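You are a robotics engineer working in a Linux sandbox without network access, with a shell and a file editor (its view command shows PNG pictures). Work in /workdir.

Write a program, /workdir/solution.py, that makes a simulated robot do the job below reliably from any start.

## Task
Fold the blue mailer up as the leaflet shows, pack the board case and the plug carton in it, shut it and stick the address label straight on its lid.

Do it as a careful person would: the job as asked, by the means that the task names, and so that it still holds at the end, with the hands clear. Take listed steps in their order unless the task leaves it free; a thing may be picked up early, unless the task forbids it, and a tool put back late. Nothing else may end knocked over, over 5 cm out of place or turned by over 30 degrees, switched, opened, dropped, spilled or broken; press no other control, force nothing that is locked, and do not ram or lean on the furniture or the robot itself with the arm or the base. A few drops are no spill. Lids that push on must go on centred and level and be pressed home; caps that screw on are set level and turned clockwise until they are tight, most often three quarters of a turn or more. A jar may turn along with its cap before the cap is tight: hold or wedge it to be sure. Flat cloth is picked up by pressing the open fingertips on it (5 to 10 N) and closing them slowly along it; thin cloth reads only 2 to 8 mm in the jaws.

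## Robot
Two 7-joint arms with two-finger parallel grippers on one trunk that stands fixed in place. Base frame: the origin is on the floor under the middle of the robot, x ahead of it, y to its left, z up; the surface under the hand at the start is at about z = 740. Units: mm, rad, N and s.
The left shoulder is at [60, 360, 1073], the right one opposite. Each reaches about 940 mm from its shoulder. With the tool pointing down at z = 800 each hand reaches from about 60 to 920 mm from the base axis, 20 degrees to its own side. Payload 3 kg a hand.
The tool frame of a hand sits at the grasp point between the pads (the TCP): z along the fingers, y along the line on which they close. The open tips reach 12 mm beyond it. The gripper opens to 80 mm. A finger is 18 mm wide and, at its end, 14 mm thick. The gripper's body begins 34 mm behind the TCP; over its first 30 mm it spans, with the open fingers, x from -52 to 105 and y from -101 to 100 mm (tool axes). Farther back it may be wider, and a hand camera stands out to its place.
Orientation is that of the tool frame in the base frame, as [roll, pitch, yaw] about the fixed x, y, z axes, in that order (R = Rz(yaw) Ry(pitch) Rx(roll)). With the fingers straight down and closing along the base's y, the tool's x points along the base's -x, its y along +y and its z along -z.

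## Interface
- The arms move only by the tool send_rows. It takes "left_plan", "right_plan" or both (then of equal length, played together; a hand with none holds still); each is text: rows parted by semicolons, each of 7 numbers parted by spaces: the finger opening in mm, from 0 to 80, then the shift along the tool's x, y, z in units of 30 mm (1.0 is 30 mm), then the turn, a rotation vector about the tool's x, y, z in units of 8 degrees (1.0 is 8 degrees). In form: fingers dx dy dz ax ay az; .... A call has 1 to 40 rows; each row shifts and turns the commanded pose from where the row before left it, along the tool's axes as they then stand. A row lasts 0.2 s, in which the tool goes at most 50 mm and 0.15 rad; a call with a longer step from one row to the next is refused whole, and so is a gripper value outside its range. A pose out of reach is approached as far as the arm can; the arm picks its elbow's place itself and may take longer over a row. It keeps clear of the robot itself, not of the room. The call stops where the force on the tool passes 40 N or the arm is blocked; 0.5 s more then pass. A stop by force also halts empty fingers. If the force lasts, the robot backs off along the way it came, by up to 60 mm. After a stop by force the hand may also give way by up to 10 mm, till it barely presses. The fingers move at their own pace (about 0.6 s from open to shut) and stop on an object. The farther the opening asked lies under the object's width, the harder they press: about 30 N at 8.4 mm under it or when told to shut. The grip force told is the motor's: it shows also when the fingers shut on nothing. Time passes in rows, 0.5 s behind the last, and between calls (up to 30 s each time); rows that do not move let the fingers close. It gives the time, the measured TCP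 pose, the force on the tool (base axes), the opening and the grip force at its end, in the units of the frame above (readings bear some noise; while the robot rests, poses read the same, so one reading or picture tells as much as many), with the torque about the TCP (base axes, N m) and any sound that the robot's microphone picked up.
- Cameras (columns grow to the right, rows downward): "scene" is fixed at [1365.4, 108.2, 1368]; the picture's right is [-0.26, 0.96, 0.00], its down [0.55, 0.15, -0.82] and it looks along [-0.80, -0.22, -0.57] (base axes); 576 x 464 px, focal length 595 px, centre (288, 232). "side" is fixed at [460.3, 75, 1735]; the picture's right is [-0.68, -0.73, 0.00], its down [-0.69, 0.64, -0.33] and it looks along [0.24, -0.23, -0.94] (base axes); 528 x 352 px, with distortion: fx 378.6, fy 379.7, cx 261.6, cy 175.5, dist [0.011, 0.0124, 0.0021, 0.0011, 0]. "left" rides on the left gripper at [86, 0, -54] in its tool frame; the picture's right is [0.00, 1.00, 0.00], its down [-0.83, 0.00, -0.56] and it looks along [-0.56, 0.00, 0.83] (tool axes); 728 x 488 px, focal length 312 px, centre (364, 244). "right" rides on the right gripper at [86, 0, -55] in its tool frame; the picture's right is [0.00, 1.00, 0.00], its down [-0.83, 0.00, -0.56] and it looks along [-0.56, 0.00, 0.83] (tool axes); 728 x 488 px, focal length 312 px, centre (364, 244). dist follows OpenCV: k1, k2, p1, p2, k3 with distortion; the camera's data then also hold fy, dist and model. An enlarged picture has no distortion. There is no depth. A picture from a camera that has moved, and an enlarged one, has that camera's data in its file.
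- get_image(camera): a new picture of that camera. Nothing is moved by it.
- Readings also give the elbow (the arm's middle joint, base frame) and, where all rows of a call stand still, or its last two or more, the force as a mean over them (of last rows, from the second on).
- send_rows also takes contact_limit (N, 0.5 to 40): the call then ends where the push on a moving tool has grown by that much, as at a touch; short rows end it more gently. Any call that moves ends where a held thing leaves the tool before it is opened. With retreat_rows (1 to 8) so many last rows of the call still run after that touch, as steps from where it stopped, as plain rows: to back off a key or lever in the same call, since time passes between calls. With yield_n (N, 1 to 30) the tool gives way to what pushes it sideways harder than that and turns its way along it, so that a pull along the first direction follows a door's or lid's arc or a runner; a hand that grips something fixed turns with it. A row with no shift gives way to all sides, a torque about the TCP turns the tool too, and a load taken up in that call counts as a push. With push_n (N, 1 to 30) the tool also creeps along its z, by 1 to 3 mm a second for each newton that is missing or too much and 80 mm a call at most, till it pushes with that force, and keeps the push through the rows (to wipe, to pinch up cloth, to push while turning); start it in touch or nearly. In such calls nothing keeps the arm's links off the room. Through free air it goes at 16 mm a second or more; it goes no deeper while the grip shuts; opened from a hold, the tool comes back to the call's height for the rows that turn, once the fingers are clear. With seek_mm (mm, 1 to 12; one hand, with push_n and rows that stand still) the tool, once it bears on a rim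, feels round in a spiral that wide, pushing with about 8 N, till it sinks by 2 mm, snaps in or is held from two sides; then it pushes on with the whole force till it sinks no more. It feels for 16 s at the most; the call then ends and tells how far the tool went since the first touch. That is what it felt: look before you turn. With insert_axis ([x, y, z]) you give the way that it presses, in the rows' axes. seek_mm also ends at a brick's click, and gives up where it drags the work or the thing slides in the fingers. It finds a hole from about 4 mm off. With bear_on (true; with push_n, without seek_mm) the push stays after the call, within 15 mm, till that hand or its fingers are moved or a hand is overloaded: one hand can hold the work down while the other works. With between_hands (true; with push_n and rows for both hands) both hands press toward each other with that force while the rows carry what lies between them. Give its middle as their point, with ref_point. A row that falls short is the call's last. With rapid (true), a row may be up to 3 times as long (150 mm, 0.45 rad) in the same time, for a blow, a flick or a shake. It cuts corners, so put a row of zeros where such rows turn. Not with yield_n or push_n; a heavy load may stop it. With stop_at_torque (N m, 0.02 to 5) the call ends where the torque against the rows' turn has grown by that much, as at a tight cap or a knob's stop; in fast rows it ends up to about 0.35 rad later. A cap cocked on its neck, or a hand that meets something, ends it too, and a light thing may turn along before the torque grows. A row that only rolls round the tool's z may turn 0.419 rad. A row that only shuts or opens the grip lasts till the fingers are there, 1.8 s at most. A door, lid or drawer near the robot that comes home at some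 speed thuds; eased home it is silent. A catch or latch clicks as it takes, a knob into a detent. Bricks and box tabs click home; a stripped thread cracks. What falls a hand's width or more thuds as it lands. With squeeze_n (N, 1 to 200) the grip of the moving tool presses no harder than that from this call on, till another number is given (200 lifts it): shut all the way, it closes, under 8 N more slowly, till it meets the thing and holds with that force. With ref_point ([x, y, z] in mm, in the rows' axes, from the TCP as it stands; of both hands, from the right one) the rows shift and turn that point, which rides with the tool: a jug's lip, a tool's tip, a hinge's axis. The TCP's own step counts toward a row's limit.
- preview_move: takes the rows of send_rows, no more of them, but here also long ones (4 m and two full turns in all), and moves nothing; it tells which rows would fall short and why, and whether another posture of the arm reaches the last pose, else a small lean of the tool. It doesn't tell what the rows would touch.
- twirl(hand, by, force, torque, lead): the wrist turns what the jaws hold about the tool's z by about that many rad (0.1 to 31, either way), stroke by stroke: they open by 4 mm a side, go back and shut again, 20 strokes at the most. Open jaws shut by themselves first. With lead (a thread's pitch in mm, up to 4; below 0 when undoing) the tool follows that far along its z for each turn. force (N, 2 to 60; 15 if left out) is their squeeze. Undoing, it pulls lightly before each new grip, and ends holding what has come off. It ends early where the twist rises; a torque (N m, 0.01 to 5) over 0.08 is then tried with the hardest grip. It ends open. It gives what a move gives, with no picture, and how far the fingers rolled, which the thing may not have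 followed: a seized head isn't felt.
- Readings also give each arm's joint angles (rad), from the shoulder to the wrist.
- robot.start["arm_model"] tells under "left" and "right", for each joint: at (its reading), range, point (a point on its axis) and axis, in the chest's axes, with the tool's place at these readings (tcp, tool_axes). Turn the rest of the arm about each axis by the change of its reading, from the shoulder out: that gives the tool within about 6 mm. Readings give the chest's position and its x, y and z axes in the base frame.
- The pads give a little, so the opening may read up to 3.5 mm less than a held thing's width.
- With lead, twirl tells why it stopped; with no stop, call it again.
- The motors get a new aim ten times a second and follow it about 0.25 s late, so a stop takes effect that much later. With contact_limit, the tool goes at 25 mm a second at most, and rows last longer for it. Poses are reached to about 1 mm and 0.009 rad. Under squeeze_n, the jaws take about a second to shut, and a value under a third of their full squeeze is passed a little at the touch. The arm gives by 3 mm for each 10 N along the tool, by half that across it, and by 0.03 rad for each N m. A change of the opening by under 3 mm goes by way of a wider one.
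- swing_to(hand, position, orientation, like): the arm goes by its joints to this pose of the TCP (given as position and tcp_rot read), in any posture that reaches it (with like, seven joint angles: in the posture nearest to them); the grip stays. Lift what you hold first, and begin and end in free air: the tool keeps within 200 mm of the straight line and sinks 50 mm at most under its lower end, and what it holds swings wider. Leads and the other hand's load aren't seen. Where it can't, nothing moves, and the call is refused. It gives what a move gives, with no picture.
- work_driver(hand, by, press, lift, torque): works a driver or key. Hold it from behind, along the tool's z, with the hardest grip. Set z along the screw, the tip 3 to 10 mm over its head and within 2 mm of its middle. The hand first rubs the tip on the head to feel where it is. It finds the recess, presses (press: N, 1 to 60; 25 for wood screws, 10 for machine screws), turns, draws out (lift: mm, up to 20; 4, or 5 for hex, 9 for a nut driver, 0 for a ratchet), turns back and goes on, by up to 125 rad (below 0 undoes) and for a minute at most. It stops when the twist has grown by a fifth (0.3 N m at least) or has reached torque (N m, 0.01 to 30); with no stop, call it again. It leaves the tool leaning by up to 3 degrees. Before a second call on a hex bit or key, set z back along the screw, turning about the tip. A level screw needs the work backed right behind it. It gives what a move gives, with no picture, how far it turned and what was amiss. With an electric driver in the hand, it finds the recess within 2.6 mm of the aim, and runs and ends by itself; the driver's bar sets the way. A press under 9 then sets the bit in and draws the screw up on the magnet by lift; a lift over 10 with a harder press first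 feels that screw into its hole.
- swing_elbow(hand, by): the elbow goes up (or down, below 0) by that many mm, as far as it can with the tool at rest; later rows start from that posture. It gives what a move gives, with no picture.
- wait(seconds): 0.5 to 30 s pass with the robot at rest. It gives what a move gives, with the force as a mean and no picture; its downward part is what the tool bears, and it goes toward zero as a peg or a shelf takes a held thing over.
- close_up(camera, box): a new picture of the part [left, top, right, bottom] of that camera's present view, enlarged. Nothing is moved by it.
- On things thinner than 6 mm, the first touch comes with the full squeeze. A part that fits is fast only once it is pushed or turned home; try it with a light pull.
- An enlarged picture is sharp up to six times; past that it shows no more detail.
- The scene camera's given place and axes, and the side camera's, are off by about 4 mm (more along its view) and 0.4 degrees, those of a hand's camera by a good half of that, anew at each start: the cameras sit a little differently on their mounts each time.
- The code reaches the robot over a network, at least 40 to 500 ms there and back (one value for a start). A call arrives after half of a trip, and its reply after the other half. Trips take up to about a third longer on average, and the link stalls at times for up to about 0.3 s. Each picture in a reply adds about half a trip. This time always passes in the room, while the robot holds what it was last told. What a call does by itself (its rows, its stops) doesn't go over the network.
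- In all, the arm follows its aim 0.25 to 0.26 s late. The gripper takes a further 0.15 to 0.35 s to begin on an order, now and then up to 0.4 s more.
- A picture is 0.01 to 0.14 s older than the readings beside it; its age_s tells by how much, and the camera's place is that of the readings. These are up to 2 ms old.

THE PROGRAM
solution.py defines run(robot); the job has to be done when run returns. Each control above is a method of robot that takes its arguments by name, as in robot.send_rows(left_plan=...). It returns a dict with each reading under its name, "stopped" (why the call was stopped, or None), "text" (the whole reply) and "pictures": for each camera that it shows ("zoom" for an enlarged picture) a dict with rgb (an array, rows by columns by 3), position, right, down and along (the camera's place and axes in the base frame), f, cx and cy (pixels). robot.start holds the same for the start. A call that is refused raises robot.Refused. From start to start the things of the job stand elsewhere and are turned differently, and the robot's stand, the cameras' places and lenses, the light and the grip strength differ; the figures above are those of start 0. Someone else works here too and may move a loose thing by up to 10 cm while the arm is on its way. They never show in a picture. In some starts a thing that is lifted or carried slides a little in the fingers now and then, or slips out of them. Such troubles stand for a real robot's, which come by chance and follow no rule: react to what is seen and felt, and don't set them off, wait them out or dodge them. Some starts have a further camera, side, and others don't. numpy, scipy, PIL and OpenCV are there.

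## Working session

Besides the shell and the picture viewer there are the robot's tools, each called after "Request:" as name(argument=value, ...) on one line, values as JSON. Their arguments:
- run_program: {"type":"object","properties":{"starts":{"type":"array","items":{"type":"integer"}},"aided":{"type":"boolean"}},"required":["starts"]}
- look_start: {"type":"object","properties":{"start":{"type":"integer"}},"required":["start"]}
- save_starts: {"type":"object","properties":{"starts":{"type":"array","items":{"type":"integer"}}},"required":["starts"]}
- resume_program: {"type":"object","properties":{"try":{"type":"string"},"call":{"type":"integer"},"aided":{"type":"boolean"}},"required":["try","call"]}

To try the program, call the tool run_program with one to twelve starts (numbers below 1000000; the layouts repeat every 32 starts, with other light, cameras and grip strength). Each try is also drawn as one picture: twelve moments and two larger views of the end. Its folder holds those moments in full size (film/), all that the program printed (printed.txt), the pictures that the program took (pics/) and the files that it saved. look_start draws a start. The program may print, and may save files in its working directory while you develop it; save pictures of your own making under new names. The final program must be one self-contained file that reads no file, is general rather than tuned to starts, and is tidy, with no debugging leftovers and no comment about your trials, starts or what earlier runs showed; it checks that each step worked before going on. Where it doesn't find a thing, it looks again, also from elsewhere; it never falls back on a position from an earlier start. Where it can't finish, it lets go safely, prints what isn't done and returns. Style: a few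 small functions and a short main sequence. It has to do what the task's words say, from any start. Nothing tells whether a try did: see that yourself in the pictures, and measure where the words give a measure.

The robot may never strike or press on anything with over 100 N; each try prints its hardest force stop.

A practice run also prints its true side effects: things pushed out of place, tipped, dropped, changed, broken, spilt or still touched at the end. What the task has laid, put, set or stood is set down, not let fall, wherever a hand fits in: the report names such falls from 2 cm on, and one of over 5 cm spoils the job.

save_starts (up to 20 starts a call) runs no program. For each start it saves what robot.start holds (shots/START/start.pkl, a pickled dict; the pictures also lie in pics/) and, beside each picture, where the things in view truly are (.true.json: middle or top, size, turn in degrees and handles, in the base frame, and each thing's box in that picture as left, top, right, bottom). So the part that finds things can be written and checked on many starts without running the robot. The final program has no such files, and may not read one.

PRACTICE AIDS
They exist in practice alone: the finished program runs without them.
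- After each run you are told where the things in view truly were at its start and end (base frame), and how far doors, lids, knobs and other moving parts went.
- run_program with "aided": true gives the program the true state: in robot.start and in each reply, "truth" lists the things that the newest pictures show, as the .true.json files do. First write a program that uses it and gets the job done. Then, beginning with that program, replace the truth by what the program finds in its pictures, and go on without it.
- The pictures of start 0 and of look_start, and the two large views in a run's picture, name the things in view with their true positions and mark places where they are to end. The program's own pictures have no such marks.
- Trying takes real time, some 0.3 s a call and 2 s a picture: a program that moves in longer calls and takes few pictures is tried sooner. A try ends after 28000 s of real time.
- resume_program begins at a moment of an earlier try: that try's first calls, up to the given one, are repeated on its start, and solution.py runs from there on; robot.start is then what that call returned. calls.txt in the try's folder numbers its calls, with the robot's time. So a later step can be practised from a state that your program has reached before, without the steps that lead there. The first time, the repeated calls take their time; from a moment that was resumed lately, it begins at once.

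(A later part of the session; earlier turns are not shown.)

```bash
cd /workdir && cat dev/eyes.py
```

```text
# ---------------------------------------------------------------- the mailer's shape
# Box frame: origin under the middle of the floor, y toward the front wall. Outlines are those of the flat blank.

def mirror(half):
    return half + [(-x, y) for x, y in half[::-1]]


PANELS = {      # name: the panel it hangs on, a point of its crease, the crease's direction, outline
    'floor': (None, (0, 0), (1, 0), mirror([(93.3, -56.3), (93.3, 56.3)])),
    'front': ('floor', (0, 56.3), (1, 0), mirror([(90, 56.3), (90, 114.5), (11, 114.5), (8, 107), (2, 104)])),
    'back': ('floor', (0, -56.3), (-1, 0), mirror([(89.6, -117), (89.6, -56.3)])),
    'lid': ('back', (0, -117), (-1, 0), mirror([(81.6, -226), (81.6, -117)])),
    'flap': ('lid', (0, -226), (-1, 0), mirror([(56, -276.4), (67, -273.7), (74.2, -265), (76.8, -253), (76.8, -226)]))}
for s in (1, -1):
    for name, parent, x, outline in (
            ('front ear', 'front', 90, [(90, 59), (141, 59), (141, 97.4), (116, 110.4), (90, 112)]),
            ('back ear', 'back', 90, [(90, -113), (116, -111.4), (141.3, -98.2), (141.3, -60), (90, -60)]),
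            ('wing', 'lid', 82, [(82, -217.8), (131, -199.8), (131, -164), (119.5, -144.7), (103.5, -127.2), (88, -118.6), (82, -118)]),
            ('side', 'floor', 93.3, [(93.3, -57.5), (152.4, -57.5), (152.4, 57.5), (93.3, 57.5)]),
            ('rim', ('side', s), 152.4, [(152.4, -53.4), (158.5, -53.4), (158.5, 53.4), (152.4, 53.4)]),
            ('lining', ('rim', s), 158.5, [(158.5, -53.4), (214.5, -50.5), (214.5, 50.5), (158.5, 53.4)])):
        PANELS[name, s] = (parent, (s * x, 0), (0, -s), [(s * x, y) for x, y in outline[::s]])
CARD = 3.0
CAMERA_DOUBT = {'scene': vec(5, 5, 9, .4, .4, .4), 'left': vec(3, 3, 3, .3, .3, .3), 'right': vec(3, 3, 3, .3, .3, .3)}


def trace(outline):
    """Points along a counterclockwise outline, each with its direction."""
    points, tangents = [], []
    for a, b in zip(outline, np.roll(outline, -1, 0)):
        n = int(np.linalg.norm(b - a) / 5) + 1
        points += [(*(a + (b - a) * (k + .5) / n), CARD / 2) for k in range(n)]
        tangents += [(*(b - a) / np.linalg.norm(b - a), 0)] * n
    return np.array(points), np.array(tangents)


TRACES = {name: trace(np.array(panel[3], float)) for name, panel in PANELS.items()}
CUTS = np.cumsum([len(points) for points, _ in TRACES.values()])[:-1]


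def outlines(shape):
    """Points on all panels' outlines, with tangents and face normals, for the given place and crease angles."""
    placed, parts = {None: (rot('z', shape['yaw']), vec(shape['x'], shape['y'], TABLE))}, []
    for name, (parent, point, axis, _) in PANELS.items():
        turn, point = cv2.Rodrigues(np.radians(shape.get(name, 0)) * vec(*axis, 0))[0], vec(*point, CARD / 2)
        R, t = placed[parent]
        R, t = placed[name] = R @ turn, t + R @ (point - turn @ point)
        points, tangents = TRACES[name]
        parts.append((points @ R.T + t, tangents @ R.T, np.tile(R[:, 2], (len(points), 1))))
    return [np.vstack(column) for column in zip(*parts)]


# ---------------------------------------------------------------- pictures

class View:
    """A picture with its camera; fix corrects the camera's place (mm) and axes (degrees)."""

    def __init__(self, camera, picture, fix=np.zeros(6)):
        self.camera, self.picture = camera, picture
        self.rgb = picture['rgb'].astype(np.float32)
        self.correct(fix)
        r, g, b = cv2.split(cv2.GaussianBlur(self.rgb, (0, 0), .8))
        self.tint = b - r
        self.blue = ((b > 1.45 * r + 8) & (b > 1.05 * g + 4)).astype(np.float32)
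        self.small = self.blue[2::5, 2::5] > 0

    def correct(self, fix):
        axes = np.array([self.picture[k] for k in ('right', 'down', 'along')], float)
        self.origin = self.picture['position'] + fix[:3] @ axes
        self.axes = cv2.Rodrigues(np.radians(fix[3:]))[0] @ axes

    def project(self, points):
        q = (points - self.origin) @ self.axes.T
        return self.picture['f'] * q[..., :2] / np.maximum(q[..., 2:], 2) + (self.picture['cx'] - .5, self.picture['cy'] - .5)

    def shows(self, uv):
        return ((uv >= 0) & (uv <= np.array(self.blue.shape[::-1]) - 1)).all(-1)

    def faces(self, points, normals):
        """The outlines moved to the card's faces that are turned to the camera."""
        return points + CARD / 2 * normals * np.sign(((self.origin - points) * normals).sum(1, keepdims=True))

    def silhouette(self, points, scale=1):
        mask = np.zeros(self.blue[scale // 2::scale, scale // 2::scale].shape, np.uint8)
        uv = np.clip((self.project(points) - scale // 2) / scale, -9000, 9000)
        for polygon in np.split(np.int32(16 * uv), CUTS):
            cv2.fillPoly(mask, [polygon], 1, shift=4)
        return mask

    def weight(self, shape):
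        """A view counts less where an arm hides most of the shape."""
        drawn = self.silhouette(outlines(shape)[0], 5) > 0
        return min(1, 2 * (drawn & self.small).sum() / max(drawn.sum(), 1))

    def edges(self, shape, reach):
        """Looks across the expected silhouette, up to reach mm, for the place where blue ends.
        Gives the points tried, and for those found their numbers, image points, normals and tolerances."""
        points, tangents, normals = outlines(shape)
        points = self.faces(points, normals)
        uv = self.project(points)
        along = self.project(points + tangents) - uv
        out = along[:, ::-1] * (1, -1) / (np.linalg.norm(along, axis=1, keepdims=True) + 1e-9)
        out *= np.sign((out * (self.project(points + np.cross(tangents, normals)) - uv)).sum(1, keepdims=True))
        depth = (points - self.origin) @ self.axes[2]
        scale = self.picture['f'] / np.maximum(depth, 30)
        mask = self.silhouette(points).astype(np.float32)
        i = np.flatnonzero((depth > 30) & self.shows(uv - 5 * out) & self.shows(uv + 5 * out) & (pick(mask, uv - 3 * out) > .5)
                           & (pick(mask, uv + 2 * out) + pick(mask, uv + (2 + scale[:, None] * 1.5) * out) < .5))
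        if not len(i):
            return 0, i, uv[i], out[i], scale[i]
        offsets = np.linspace(-1, 1, 41) * (reach * scale[i, None] + 2)

        def across(image, shift):
            return pick(image, uv[i, None] + (offsets + shift)[..., None] * out[i, None])
        drop = (across(self.tint, -.7) - across(self.tint, .7)) * (across(self.blue, -3) > .6) * (across(self.blue, 2.5) < .4)
        best = np.argmax(drop * np.hanning(61)[10:51], 1)
        rows, near = np.arange(len(i)), np.abs(offsets - offsets[np.arange(len(i)), best, None]) < 1.5
        shift = (offsets * drop * near).sum(1) / ((drop * near).sum(1) + 1e-9)
        found = drop[rows, best] > 3
        return len(i), i[found], (uv[i] + shift[:, None] * out[i])[found], out[i][found], np.hypot(.4, .4 * scale[i])[found]


def pick(image, uv):
    grid = np.float32(uv).reshape(len(uv), -1, 2)
    return cv2.remap(image, grid, None, cv2.INTER_LINEAR).reshape(uv.shape[:-1] + image.shape[2:])


def mismatch(views, shape):
    """How badly the shape's silhouette covers the blue. Blue that is missing counts less: an arm may hide it."""
    points, cost = outlines(shape)[0], 0
    for view in views:
        drawn = view.silhouette(points, 5) > 0
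        cost += ((view.small & ~drawn).sum() + .4 * (drawn & ~view.small).sum()) / max(view.small.sum(), 400)
    return cost


def descend(cost, start, steps, scales=(4, 2, 1, .5, .25)):
    """Changes one value at a time, in ever smaller steps, while the cost falls."""
    best, lowest = start, cost(start)
    for scale in scales:
        for _ in range(8):
            before = lowest
            for key, sign in itertools.product(steps, (1, -1)):
                trial = {**best, key: best[key] + sign * scale * steps[key]}
                if (c := cost(trial)) < lowest:
                    best, lowest = trial, c
            if lowest == before:
                break
    return best


def rough_fit(views, shape, doubt):
    return descend(lambda s: mismatch(views, s) + .004 * sum(abs(s[k] - shape[k]) / doubt[k] for k in doubt), shape, doubt)


def fine_fit(views, shape, doubt, fixes=None, reaches=(8, 4, 2)):
    """Fits the shape, and with fixes also the cameras, to the blue's edges. Gives it and the share of edges that agree."""
    keys, cameras = list(doubt), list(fixes or ())
    spread = np.concatenate([[doubt[k] for k in keys]] + [CAMERA_DOUBT[c] for c in cameras])

    def unpack(z):
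        z = z * spread
        for camera, fix in zip(cameras, z[len(keys):].reshape(-1, 6)):
            fixes[camera] = fix
            for view in views:
                if view.camera == camera:
                    view.correct(fix)
        return {**shape, **{k: shape[k] + dz for k, dz in zip(keys, z)}}

    def errors(z):
        points, _, normals = outlines(unpack(z))
        return np.concatenate([((view.project(view.faces(points[i], normals[i])) - uv) * out).sum(1) / tolerance
                               for view, (_, i, uv, out, tolerance) in zip(views, found)])
    z = np.zeros(len(spread))
    for reach in reaches:
        found = [view.edges(unpack(z), reach) for view in views]
        z = least_squares(lambda z: np.r_[errors(z), 3 * z], z, loss='cauchy', f_scale=reach / 2, max_nfev=8).x
    tried = sum(f[0] * view.weight(unpack(z)) for view, f in zip(views, found))
    return unpack(z), (np.abs(errors(z)) < 2.5).sum() / max(tried, 150)


def from_above(view, image, middle, half, grain):
    """An image of the view, redrawn on the level plane through middle; also gives each pixel's place."""
    x, y = np.meshgrid(*[np.arange(-half, half + 1, grain)] * 2)
    places = middle + np.dstack([x, y, 0 * x])
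    return pick(image, view.project(places)), places


def flat_guesses(views):
    """Places for the flat blank, all round the middle of the largest patch of blue."""
    blue, places = max((from_above(v, v.blue, vec(550, 0, TABLE), 700, 5) for v in views), key=lambda found: found[0].sum())
    _, _, stats, middles = cv2.connectedComponentsWithStats(cv2.blur(blue, (3, 3)).round().astype(np.uint8))
    if len(stats) < 2:
        return []
    u, v = middles[1 + stats[1:, 4].argmax()].astype(int)
    return [dict(x=places[v, u, 0] - 48 * sin(a), y=places[v, u, 1] + 48 * cos(a), yaw=a) for a in range(-180, 180, 8)]


def table_edge(views, label):
    """The table's edge that the label points to, as a frame abreast of the label. The table is redder than the floor."""
    def step(angle, distances):
        frame, total = Frame(label.o, label.yaw + angle), 0
        line = np.dstack(np.meshgrid(np.arange(-60, 600, 8.), distances, 0)[:3])
        for view, warmth in zip(views, warmths):
            inner, outer = (view.project(frame.out(line + (0, d, 0))) for d in (-7, 7))
            clear = view.shows(inner) & view.shows(outer) & (pick(view.blue, inner) + pick(view.blue, outer) == 0)
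            total += (np.clip(pick(warmth, inner) - pick(warmth, outer), -.02, .02) * clear).sum(1)
        return cv2.blur(total, (1, 5)).max(), angle, distances[cv2.blur(total, (1, 5)).argmax()]
    warmths = [(c[..., 0] - c[..., 1]) / (c.sum(2) + 30) for c in (cv2.blur(v.rgb, (3, 3)) for v in views)]
    _, angle, distance = max(step(a, np.arange(150, 450, 2.)) for a in range(-40, 41))
    return Frame(Frame(label.o, label.yaw + angle).out((0, distance, 0)), label.yaw + angle)


# ---------------------------------------------------------------- the printed things

WOOD, BLUE, BLACK, WHITE, GREY = (135, 125, 100), (45, 80, 130), (38, 40, 42), (205, 205, 185), (150, 150, 135)
PRINTS = {      # name: height of its top, and its patches from the lowest up as half width, y from, y to, colour
    'board case': (17, [(38, -27, 27, BLACK), (29.7, -17, 17, (180, 165, 40)), (21, -14, 0, GREY)]),
    'plug carton': (16, [(31.5, -19.7, 19.7, WHITE), (31.5, 8, 19.7, (55, 130, 65))]),
    'address label': (0, [(33, -42, 42, WHITE), (23, 12, 28, (110, 110, 100))])}
FEEDER = 75.0
CONTRAST = np.float32([[.33, .33, .33], [2, -2, 0], [.5, .5, -1]])      # brightness, red to green, yellow to blue


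def paint(name, points, ground):
    """The colours that the thing shows at points of its own frame. The label's barcode end overhangs its dark feeder."""
    colours = np.full(points.shape, ground, np.float32)
    for half, low, high, colour in [(60, -100, 18, BLACK)] * (name == 'address label' and ground == WOOD) + PRINTS[name][1]:
        colours[(np.abs(points[..., 0]) <= half) & (points[..., 1] >= low) & (points[..., 1] <= high)] = colour
    return cv2.transform(colours, CONTRAST)


def match(view, name, middle, within, ground):
    """The best place for the thing's print in a view, on the level plane through middle; gives likeness and frame."""
    half, _, high, _ = PRINTS[name][1][0]
    size = 4 * int(max(half, high) / 4 + 3)
    detail = view.picture['f'] / np.linalg.norm(middle - view.origin)
    image = cv2.transform(cv2.GaussianBlur(view.rgb, (0, 0), detail), CONTRAST)
    picture, places = from_above(view, image, middle, within + size, 4)
    square, guesses = from_above(view, image, np.zeros(3), size, 4)[1], []
    for yaw in range(-180, 180, 15):
        scores = cv2.matchTemplate(picture, paint(name, square @ rot('z', yaw), ground), cv2.TM_CCOEFF_NORMED)
        _, score, _, (u, v) = cv2.minMaxLoc(scores)
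        guesses.append((score, yaw, *places[v + size // 4, u + size // 4, :2]))
    points = np.dstack(np.meshgrid(np.arange(-half - 6, half + 6.1, .5), np.arange(-high - 6, high + 6.1, .5), 0))
    colours, points = cv2.GaussianBlur(paint(name, points, ground), (0, 0), 2.5)[::3, ::3].copy(), points[::3, ::3].copy()

    def likeness(s):
        seen = pick(image, view.project(Frame((s['x'], s['y'], middle[2]), s['yaw']).out(points)))
        return cv2.matchTemplate(seen, colours, cv2.TM_CCOEFF_NORMED)[0, 0]
    fits = [descend(lambda s: -likeness(s), dict(x=x, y=y, yaw=yaw), dict(x=.7, y=.7, yaw=1)) for _, yaw, x, y in sorted(guesses)[-2:]]
    best = max(fits, key=likeness)
    return likeness(best), Frame((best['x'], best['y'], TABLE), best['yaw'])


class Eyes:
    """The three cameras, and what is known of the mailer's place and crease angles."""

    def __init__(self, robot):
        self.robot, self.shape = robot, {}
        self.table = self.label = self.corner = None
        self.fixes = {camera: np.zeros(6) for camera in CAMERA_DOUBT}

    def look(self):
        return [View(c, self.robot.get_image(camera=c)['pictures'][c], fix) for c, fix in self.fixes.items()]

    def find_blank(self, views):
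        """Finds the flat blank, and sets the cameras right by its outline."""
        guesses, doubt = flat_guesses(views), dict(x=8, y=8, yaw=3)
        if not guesses:
            return False
        guess = rough_fit(views, min(guesses, key=lambda s: mismatch(views, s)), doubt)
        shape, agreement = fine_fit(views, guess, doubt, self.fixes, (14, 8, 4, 2))
        self.shape = {**dict.fromkeys(PANELS, 0.), **shape}
        return agreement > .7

    def find_mailer(self, views, expected):
        """Finds the mailer where it is expected, else anywhere near. The creases named may have any angle."""
        shape = {**self.shape, **expected}
        shape['front'] = min(shape['front'], 90)
        doubt = {'front': 3, 'back': 3, 'lid': 2, 'flap': 3, **dict.fromkeys(expected, 10), 'x': 5, 'y': 5, 'yaw': 2}
        fits = [fine_fit(views, rough_fit(views, shape, doubt), doubt)]
        if fits[0][1] < .6:
            shifts = itertools.product(range(-120, 121, 20), range(-120, 121, 20), (-20, 0, 20))
            moved = min(({**shape, 'x': shape['x'] + x, 'y': shape['y'] + y, 'yaw': shape['yaw'] + a} for x, y, a in shifts),
                        key=lambda s: mismatch(views, s))
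            fits.append(fine_fit(views, rough_fit(views, moved, doubt), doubt))
        best, agreement = max(fits, key=lambda fit: fit[1])
        self.shape = best if agreement > .4 else shape
        return agreement > .4

    def box(self, side=1):
        return Frame((self.shape['x'], self.shape['y'], TABLE), self.shape['yaw'], side)

    def find(self, views, name, near, within, ground=WOOD):
        """The frame of a printed thing that lies at the height of near, or None."""
        likeness, frame = max((match(v, name, near + PRINTS[name][0] * UP, within, ground) for v in views), key=lambda m: m[0])
        return frame if likeness > .72 else None
```

```bash
cd /workdir && grep -h "Trouble in\|Not done" runs/06[3-9]_*/printed.txt runs/07*/printed.txt | cut -c1-110 | sort | uniq -c | sort -rn | head -40; echo; grep -l "slipped\|is not in the box" runs/*/printed.txt
```

```text
      6 Trouble in raising the front wall: the front wall has sprung back
      6 Trouble in packing the board case: the fingers have met something
      6 Trouble in packing the board case: the board case has slipped out of the fingers
      5 Trouble in turning the wings in: the mailer is not to be seen
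      4 Trouble in raising the back wall: the back wall has sprung back
      3 Trouble in rolling the first side wall: the tabs have not clicked home
      3 Trouble in raising the back wall: an arm is held up: stopped in row 4 (right hand): the force on the tool pass
      3 Trouble in packing the plug carton: the plug carton does not come within reach
      2 Trouble in shutting the lid: the flap does not go behind the front wall
      2 Trouble in raising the front wall: the mailer is not to be seen
      2 Not done: raising the back wall, turning the first ears in, rolling the first side wall, turning the other ear
      1 Trouble in rolling the other side wall: the tabs have not clicked home
      1 Trouble in rolling the other side wall: an arm is held up: stopped in row 4 (left hand): the force on the tool
      1 Trouble in rolling the other side wall: an arm is held up: stopped in row 3 (left hand): the force on the tool
      1 Trouble in raising the back wall: an arm is held up: stopped in row 5 (right hand): the force on the tool pass
      1 Trouble in packing the plug carton: the plug carton has slipped out of the fingers
      1 Trouble in packing the board case: the fingers have shut on nothing
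      1 Not done: turning the wings in, shutting the lid, sticking the label on
      1 Not done: rolling the other side wall, turning the box round, packing the board case, packing the plug carton,
      1 Not done: rolling the first side wall, turning the other ears in, rolling the other side wall, turning the box
      1 Not done: raising the front wall, raising the back wall, turning the first ears in, rolling the first side wal
      1 Not done: packing the plug carton, turning the wings in, shutting the lid, sticking the label on
      1 Not done: packing the board case, packing the plug carton, turning the wings in, shutting the lid, sticking th

runs/062_start57/printed.txt
runs/063_start36/printed.txt
runs/064_start72/printed.txt
runs/064_start78/printed.txt
runs/067_start98/printed.txt
runs/068_start148/printed.txt
runs/071_start321/printed.txt
```

```bash
cd /workdir && cat dev/emu.py dev/em dev/dbg.py mk; wc -l runs/071_start321/calls.txt; tail -75 runs/071_start321/calls.txt | cut -c1-110 | head -50
```

```text
"""Kinematic stand-in for the robot: follows rows exactly, notes reach, joint margins and clearances."""
import sys,collections; sys.path.insert(0,'/workdir/dev')
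from clear import *
from scipy.spatial.distance import cdist
RANGE=np.array([[-2.86,2.86],[-1.73,1.73],[-2.86,2.86],[0.105,3.04],[-2.86,2.86],[-0.576,3.124],[-3.648,2.077]])
CH=vec(0,0,1073.2)
def rod(v): return cv2.Rodrigues(v)[0]
def rv(R): return Rotation.from_matrix(R).as_rotvec()
class Arm:
    def __init__(s,m,q):
        s.ax,s.pt,s.at,s.tcp,s.Rt=np.array(m['axis'],float),np.array(m['point'],float),np.array(m['at'],float),vec(*m['tcp']),np.array(m['tool_axes'],float).T
        s.ax/=np.linalg.norm(s.ax,axis=1,keepdims=True); s.Rt=Rotation.from_matrix(s.Rt).as_matrix()
        s.q=np.array(q,float); s.fk(); s.cp,s.cR,s.g=s.p.copy(),s.R.copy(),80.
    def fk(s):
        R=np.eye(3); t=np.zeros(3); P=[];A=[]
        for a,p,d in zip(s.ax,s.pt,s.q-s.at):
            P.append(R@p+t+CH); A.append(R@a); Q=rod(a*d); t=t+R@(p-Q@p); R=R@Q
        s.P,s.A,s.R,s.p=np.array(P),np.array(A),R@s.Rt,R@s.tcp+t+CH
    def aside(s):
        c=np.cross(s.P[4]-s.P[0],UP); return (s.P[3]-s.P[0])@c/np.linalg.norm(c)
    def err(s):
        E=s.cR@s.R.T; return np.r_[(s.cp-s.p)/300,cv2.Rodrigues(E)[0].ravel()]
    def jac(s): return np.vstack([np.cross(s.A,s.p-s.P).T/300,s.A.T])
    def solve(s,n=12):
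        for _ in range(n):
            e=s.err()
            if np.linalg.norm(e)<1e-3: break
            J=s.jac(); dq=J.T@np.linalg.solve(J@J.T+4e-4*np.eye(6),e)
            hit=(s.q+dq<RANGE[:,0])|(s.q+dq>RANGE[:,1])
            if hit.any(): J=J*~hit; dq=J.T@np.linalg.solve(J@J.T+4e-4*np.eye(6),e)
            s.q=np.clip(s.q+dq/max(1,abs(dq).max()/.3),*RANGE.T); s.fk()
        return np.linalg.norm(s.err())*300
    def swing(s):
        for _ in range(60):
            n=np.linalg.svd(s.jac())[2][-1]; dz=sum(n[i]*np.cross(s.A[i],s.P[3]-s.P[i])[2] for i in range(3))
            if abs(dz)<25: break
            q=s.q.copy(); z=s.P[3,2]; s.q=s.q+.05*n*np.sign(dz); s.fk(); s.solve()
            if s.margin().min()<.05 or s.P[3,2]<z: s.q=q; s.fk(); break
    def margin(s): return np.minimum(s.q-RANGE[:,0],RANGE[:,1]-s.q)
    def caps(s):
        z=s.R[:,2]; tip=s.p+TIP*z; c=tip-222*z; W,E,a=s.P[4],s.P[3],s.A[5]*-np.sign(s.pt[0,1]); f=(E-W)/np.linalg.norm(E-W); x,y=s.R[:,0],s.R[:,1]
        f5=s.A[4]*np.sign(s.A[4]@f)
        return [('wrist',W-5*a,W+80*a,54),('l6',c+20*z,c-40*z,48),('fore',W+90*a,W+70*a+180*f5,38),('fore2',W+200*f5,E,58),('elbow',E-60*s.A[3],E+60*s.A[3],60),('base',s.P[1]-330*UP,s.P[1]-100*UP,75),('shoulder',s.P[1]-68*s.A[1],s.P[1]+68*s.A[1],62),('upper',s.P[1],E,60),('l7',c+60*z,c+35*z,44),
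                ('palm',tip-66*z-82*y,tip-66*z+82*y,20),('palm',tip-92*z-82*y,tip-92*z+82*y,20),('cam',tip-76*z-36*x,tip-76*z+90*x,18),
                ('fing',tip-9*z+(7+s.g/2)*y,tip-46*z+(10+s.g/2)*y,9),('fing',tip-9*z-(7+s.g/2)*y,tip-46*z-(10+s.g/2)*y,9)]
    def balls(s):
        C=s.caps(); k=np.linspace(0,1,7)[:,None]
        return [c[0] for c in C for _ in k],np.vstack([a+k*(b-a) for _,a,b,_ in C]),np.repeat([c[3] for c in C],7)
def between(A,B):
    n,P,r=A; m,Q,t=B; D=cdist(P,Q)-r[:,None]-t; i,j=np.unravel_index(D.argmin(),D.shape); return D[i,j],n[i],m[j]
def boxd(P,c,size,yaw):
    q=np.abs((P-c)@rot('z',yaw))-np.array(size)/2
class Emu:
    class Refused(Exception): pass
    def __init__(s,n):
        d,s.T=load(n); s.arm={h:Arm(d['arm_model'][h],d[h+'_joint angles']) for h in HANDS}; s.t=0; s.calls=0
        s.notes=collections.defaultdict(dict); s.start={**d,**s.reply()}; s.card=None; s.times=collections.Counter()
        lab=s.T['address label']
        s.T.setdefault('label feeder',dict(centre=vec(*lab['centre'][:2],777)+rot('z',lab['yaw'])@vec(0,41,0),size=[120,118,75],yaw=lab['yaw']))
    def reply(s):
        r=dict(time=s.t,stopped=None,text='',heard=None)
        for h,a in s.arm.items():
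            r.update({h+'_position':a.p,h+'_tcp_rot':Rotation.from_matrix(a.R).as_euler('xyz'),h+'_wrist_force':np.zeros(3),h+'_grip_width':a.g,h+'_elbow':a.P[3],h+'_joint angles':a.q.copy()})
        return r
    def where(s):
        f=sys._getframe(2); tags=[]
        while f and f.f_code.co_name!='run':
            if f.f_code.co_name not in('move','play','go','<lambda>','<listcomp>','<dictcomp>','send_rows','bear','press','raise_elbow','check','wait','<module>'): tags.append(f.f_code.co_name)
            f=f.f_back
        return '<'.join(tags[:2])
    def note(s,w,key,v,info=''):
        if v<s.notes[w].get(key,(1e9,))[0]: s.notes[w][key]=(v,info)
    def check(s,w,moving):
        B={h:a.balls() for h,a in s.arm.items()}; d,i,j=between(B['left'],B['right']); s.note(w,'arms',d,f'{i}/{j}#{s.calls}')
        for h in moving:
            n,P,r=B[h]; a=s.arm[h]; m=a.margin(); s.note(w,'joint',m.min()*100,f'{h[0]}q{m.argmin()+1}#{s.calls}')
            def put(key,D): s.note(w,key,(D-r).min(),f'{h[0]}.{n[(D-r).argmin()]}#{s.calls}')
            for k in('label feeder','address label','board case','plug carton'):
                if t:=s.T.get(k): put(k.split()[1],boxd(P,vec(*t['centre']),t['size'],t['yaw']))
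            put('table',P[:,2]-740+np.array([x in('fing','base') for x in n])*99)
            if L:=s.T.get('leaflet'):
                q=(P-vec(*L['centre'][:2],740))@rot('z',L['yaw']+180); wd,ht=L['size'][1:]; ln=np.hypot(wd,ht); u=q-vec(0,wd/2,0)
                put('wall',q[:,1]+118)
                along,off=u@vec(0,-wd,ht)/ln,u@vec(0,ht,wd)/ln
                put('leaflet',np.sqrt(np.maximum(abs(q[:,0])-210,0)**2+np.maximum(along-ln,0)**2+np.maximum(off,0)**2))
            if s.card is not None and (C:=s.card()) is not None:
                D=cdist(P,C).min(1); put('card',D+np.array([x in('fing','palm','cam') for x in n])*999); put('cardh',D+np.array([x not in('palm','cam') for x in n])*999)
    def send_rows(s,**k):
        plans={h:np.array([[float(x) for x in r.split()] for r in k[h+'_plan'].split(';')]) for h in HANDS if h+'_plan' in k}; w=s.where(); s.calls+=1
        n=len(next(iter(plans.values())))
        for i in range(n):
            moving=[]
            for h,rows in plans.items():
                a,r=s.arm[h],rows[i]; a.g=r[0]
                assert np.linalg.norm(r[1:4])*30<=50.01 and np.linalg.norm(r[4:])*8<=8.6,(w,r)
                if abs(r[1:]).max()>1e-4:
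                    a.cp=a.cp+a.cR@r[1:4]*30; a.cR=a.cR@rod(np.radians(r[4:]*8)); q=a.q.copy(); s.note(w,'reach',-a.solve(),f'{h[0]}#{s.calls}'); moving.append(h)
                    s.note(w,'jump',-abs(a.q-q).max()*100,f'{h[0]}q{abs(a.q-q).argmax()+1}#{s.calls}')
            if moving: s.check(w,moving)
        s.t+=.2*n+.85; s.times[w.split('<')[0]]+=.2*n+.85; return s.reply()
    def wait(s,seconds): s.t+=seconds; s.times['wait']+=seconds; return s.reply()
    def swing_elbow(s,hand,by):
        s.arm[hand].swing(); s.calls+=1; s.t+=1.5; s.times['elbow']+=1.5; s.check(s.where(),[hand]); return s.reply()

LIMIT=dict(wall=45,arms=40,joint=12,reach=-2,jump=-45,feeder=12,label=10,case=8,carton=8,leaflet=12,table=5,card=15,cardh=6)
def report(e,all=False,skip=()):
    out=[]
    for w,n in e.notes.items():
        bad=[f'{k}={v:.0f}({i})' for k,(v,i) in n.items() if (v<LIMIT[k] or (all and k in('arms','joint'))) and (w.split('<')[0],k) not in skip]
        if bad: out.append(w+': '+' '.join(bad))
    return out
def load_code(*files):
    G={}
    for f in files: exec(compile(open(f'/workdir/dev/{f}.py').read(),f,'exec'),G)
    G['Arms'].bear=lambda *a,**k:True; G['nudge']=lambda *a,**k:True
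    return G
#!/bin/bash
# em N... : emulate starts on two cores, one line each
export OMP_NUM_THREADS=1 OPENBLAS_NUM_THREADS=1; cd /workdir/dev
printf '%s\n' "$@" | xargs -P2 -I{} sh -c 'python3 ${C:-c9}.py {} {}x 2>&1 > /tmp/em_{}.txt'
for n in "$@"; do cat /tmp/em_$n.txt | grep -v "turn_ears_in1 pinch_front<hold_front: card=-\?[0-9](l.wrist#[0-9]*)$" | cut -c1-130 | tr -d '\n' | sed 's/  */ /g; s/<[a-z_]*//g' | cut -c1-${W:-700}; done

# ---------------------------------------------------------------- development only
import sys, time, pickle, json
np.set_printoptions(precision=1,suppress=True,linewidth=200)
LOG=open('log.txt','w')
def log(*a): print(*a,file=LOG,flush=True)
SHORT={'front wall':'F','back wall':'B','lid':'L','tuck flap':'T','left lid wing':'wl','right lid wing':'wr','left back ear':'ebl','right back ear':'ebr','left front ear':'efl','right front ear':'efr','left outer wall':'Ol','right outer wall':'Or','left wall top':'Tl','right wall top':'Tr','left inner wall':'Il','right inner wall':'Ir'}
TRUE={}; QLOG=[]; MAXCALLS=[1500]
RANGE=np.array([[-2.86,2.86],[-1.73,1.73],[-2.86,2.86],[0.105,3.04],[-2.86,2.86],[-0.576,3.124],[-3.648,2.077]])
class Spy:
    def __init__(s,robot):
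        s.robot=robot; s.start=robot.start; s.Refused=robot.Refused; s.n=0; s.arms=None; s.last={}; s.eat(robot.start)
    def eat(s,r):
        for t in r.get('truth') or []: TRUE[SHORT.get(t['name'].replace('blue mailer ',''),t['name'])]=t
    def truth(s,full=False):
        o=[]
        for n,t in sorted(TRUE.items()):
            if n in SHORT.values():
                v=f"{t['now']:.0f}".replace('-0','0')
                if (full and v!='0') or abs(float(v)-float(s.last.get(n,0)))>1: o.append(f'{n}={v}'); s.last[n]=v
            elif n in('blue mailer','board case','plug carton','address label'):
                v=f"{[int(x) for x in t['centre']]}/{(t['yaw']+360)%360-180:.0f}/{t['tilt']}".replace(' ','')
                if v!=s.last.get(n): o.append(n.split()[1][0].upper()+v); s.last[n]=v
        return ' '.join(o)
    def __getattr__(s,name):
        def call(**k):
            f=sys._getframe(1); tags=[]
            while f and f.f_code.co_name!='run' and len(tags)<9:
                if f.f_code.co_name not in('move','play','go','<lambda>','<listcomp>','<dictcomp>'): tags.append(f.f_code.co_name)
                f=f.f_back
            assert s.n<MAXCALLS[0],'too many calls'
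            r=getattr(s.robot,name)(**k); s.n+=1; s.eat(r); a=s.arms
            t=f"#{s.n} {'<'.join(tags[:2])} "
            if name=='send_rows' and a:
                a.now=r; t+=f"t{r['time']:.0f} "
                for h in HANDS:
                    if h+'_plan' in k: t+=f"{h[0].upper()}{a.tip(h)} g{a.width(h):.0f} f{a.force(h)} "
                    elif np.linalg.norm(a.force(h))>2.5: t+=f"f{h[0]}{np.round(a.force(h)).astype(int)} "
                for h in HANDS:
                    q=np.array(r[h+'_joint angles']); m=np.minimum(q-RANGE[:,0],RANGE[:,1]-q)
                    if h+'_plan' in k and (m.min()<.25 or abs(q[2])>.6 or q[1]<.1 or QLOG): t+=f"q{np.round(q,1)} "
                extra=[l for l in r['text'].split('\n') if not l.startswith(('time','left_','right_','chest','left joints','right joints')) and l!=r['stopped']]
                t=' '.join(t.split()).replace('[ ','[')+' '+s.truth()+' '+(r['stopped'] or '')+' '+' | '.join(extra)[:200]
            elif name=='swing_elbow': h=k['hand']; t+=f"elbow {h} t{r['time']:.0f} {np.round(a.now[h+'_joint angles'],1)} -> {np.round(r[h+'_joint angles'],1)} {r['stopped'] or ''}"
            else: t+=name+' '+str(k.get('camera',''))+' '+s.truth()
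            log(t); return r
        return call
def begin(robot):
    spy=Spy(robot); a=Arms(spy); spy.arms=a
    if 'blue mailer' not in TRUE: spy.get_image(camera='scene')
    if 'blue mailer' in TRUE: a.frame=true_frame()
    return a
def true_frame():
    t=TRUE['blue mailer']; return Frame((*t['centre'][:2],740),(t['yaw']+360)%360-180)
def ang(k): return TRUE[k]['now']
def snap(a,cam='scene',size=200,at=(0,0,40)):
    """enlarged picture around a point of the box frame"""
    if cam in HANDS: return a.robot.get_image(camera=cam)
    c=CAMS.get(cam) or a.robot.get_image(camera=cam)['pictures'][cam]; CAMS[cam]=c
    d=a.frame.out(at)-c['position']; z=d@c['along']; u=c['cx']+c['f']*(d@c['right'])/z; v=c['cy']+c['f']*(d@c['down'])/z; w=size*c['f']/z
    H,W=c['rgb'].shape[:2]
    return a.robot.close_up(camera=cam,box=[int(max(0,u-w)),int(max(0,v-.8*w)),int(min(W,u+w)),int(min(H,v+.8*w))])
CAMS={}
def sync(a):
    a.robot.get_image(camera='side'); a.robot.get_image(camera='scene'); a.frame=true_frame().mirrored(a.frame.side); log(a.robot.truth(True))

def peek(a,hand,p,size=25):
    """zoom of a hand camera on a box-frame point"""
    c=a.robot.get_image(camera=hand)['pictures'][hand]
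    d=a.frame.out(p)-c['position']; z=d@c['along']; u=c['cx']+c['f']*(d@c['right'])/z; v=c['cy']+c['f']*(d@c['down'])/z; w=size*c['f']/z
    return a.robot.close_up(camera=hand,box=[int(max(0,u-w)),int(max(0,v-.67*w)),int(min(728,u+w)),int(min(488,v+.67*w))])
#!/bin/bash
# mk: final program; mk dbg [extra]: with logging
cd /workdir; cat dev/core.py dev/eyes.py dev/job.py dev/steps.py > solution.py
if [ -n "$1" ]; then cat dev/dbg.py dev/wrap.py >> solution.py; fi
if [ -n "$2" ]; then cat dev/$2.py >> solution.py; fi
python3 -m py_compile solution.py
330 runs/071_start321/calls.txt
256 620.1 s get_image
257 620.7 s get_image
258 624.4 s send_rows
259 624.9 s get_image
260 625.6 s get_image
261 626.2 s get_image
262 628.8 s send_rows
263 630.9 s send_rows
264 632.5 s send_rows
265 634.6 s send_rows
266 636.4 s send_rows
267 639.3 s send_rows
268 639.8 s get_image
269 640.4 s get_image
270 641.0 s get_image
271 643.2 s send_rows
272 646.5 s send_rows
273 647.0 s get_image
274 647.7 s get_image
275 648.3 s get_image
276 649.4 s get_image
277 650.1 s get_image
278 650.8 s get_image
279 654.5 s send_rows
280 654.9 s get_image
281 655.5 s get_image
282 656.2 s get_image
283 658.8 s send_rows
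284 660.8 s send_rows
285 662.6 s send_rows
286 664.7 s send_rows
287 666.5 s send_rows
288 669.4 s send_rows
289 669.8 s get_image
290 670.4 s get_image
291 671.0 s get_image
292 673.1 s send_rows
293 676.4 s send_rows
294 676.9 s get_image
295 677.6 s get_image
296 678.2 s get_image
297 679.4 s get_image
298 680.0 s get_image
299 680.7 s get_image
300 684.4 s send_rows
301 684.9 s get_image
302 685.5 s get_image
303 686.1 s get_image
304 688.7 s send_rows
305 690.8 s send_rows
```

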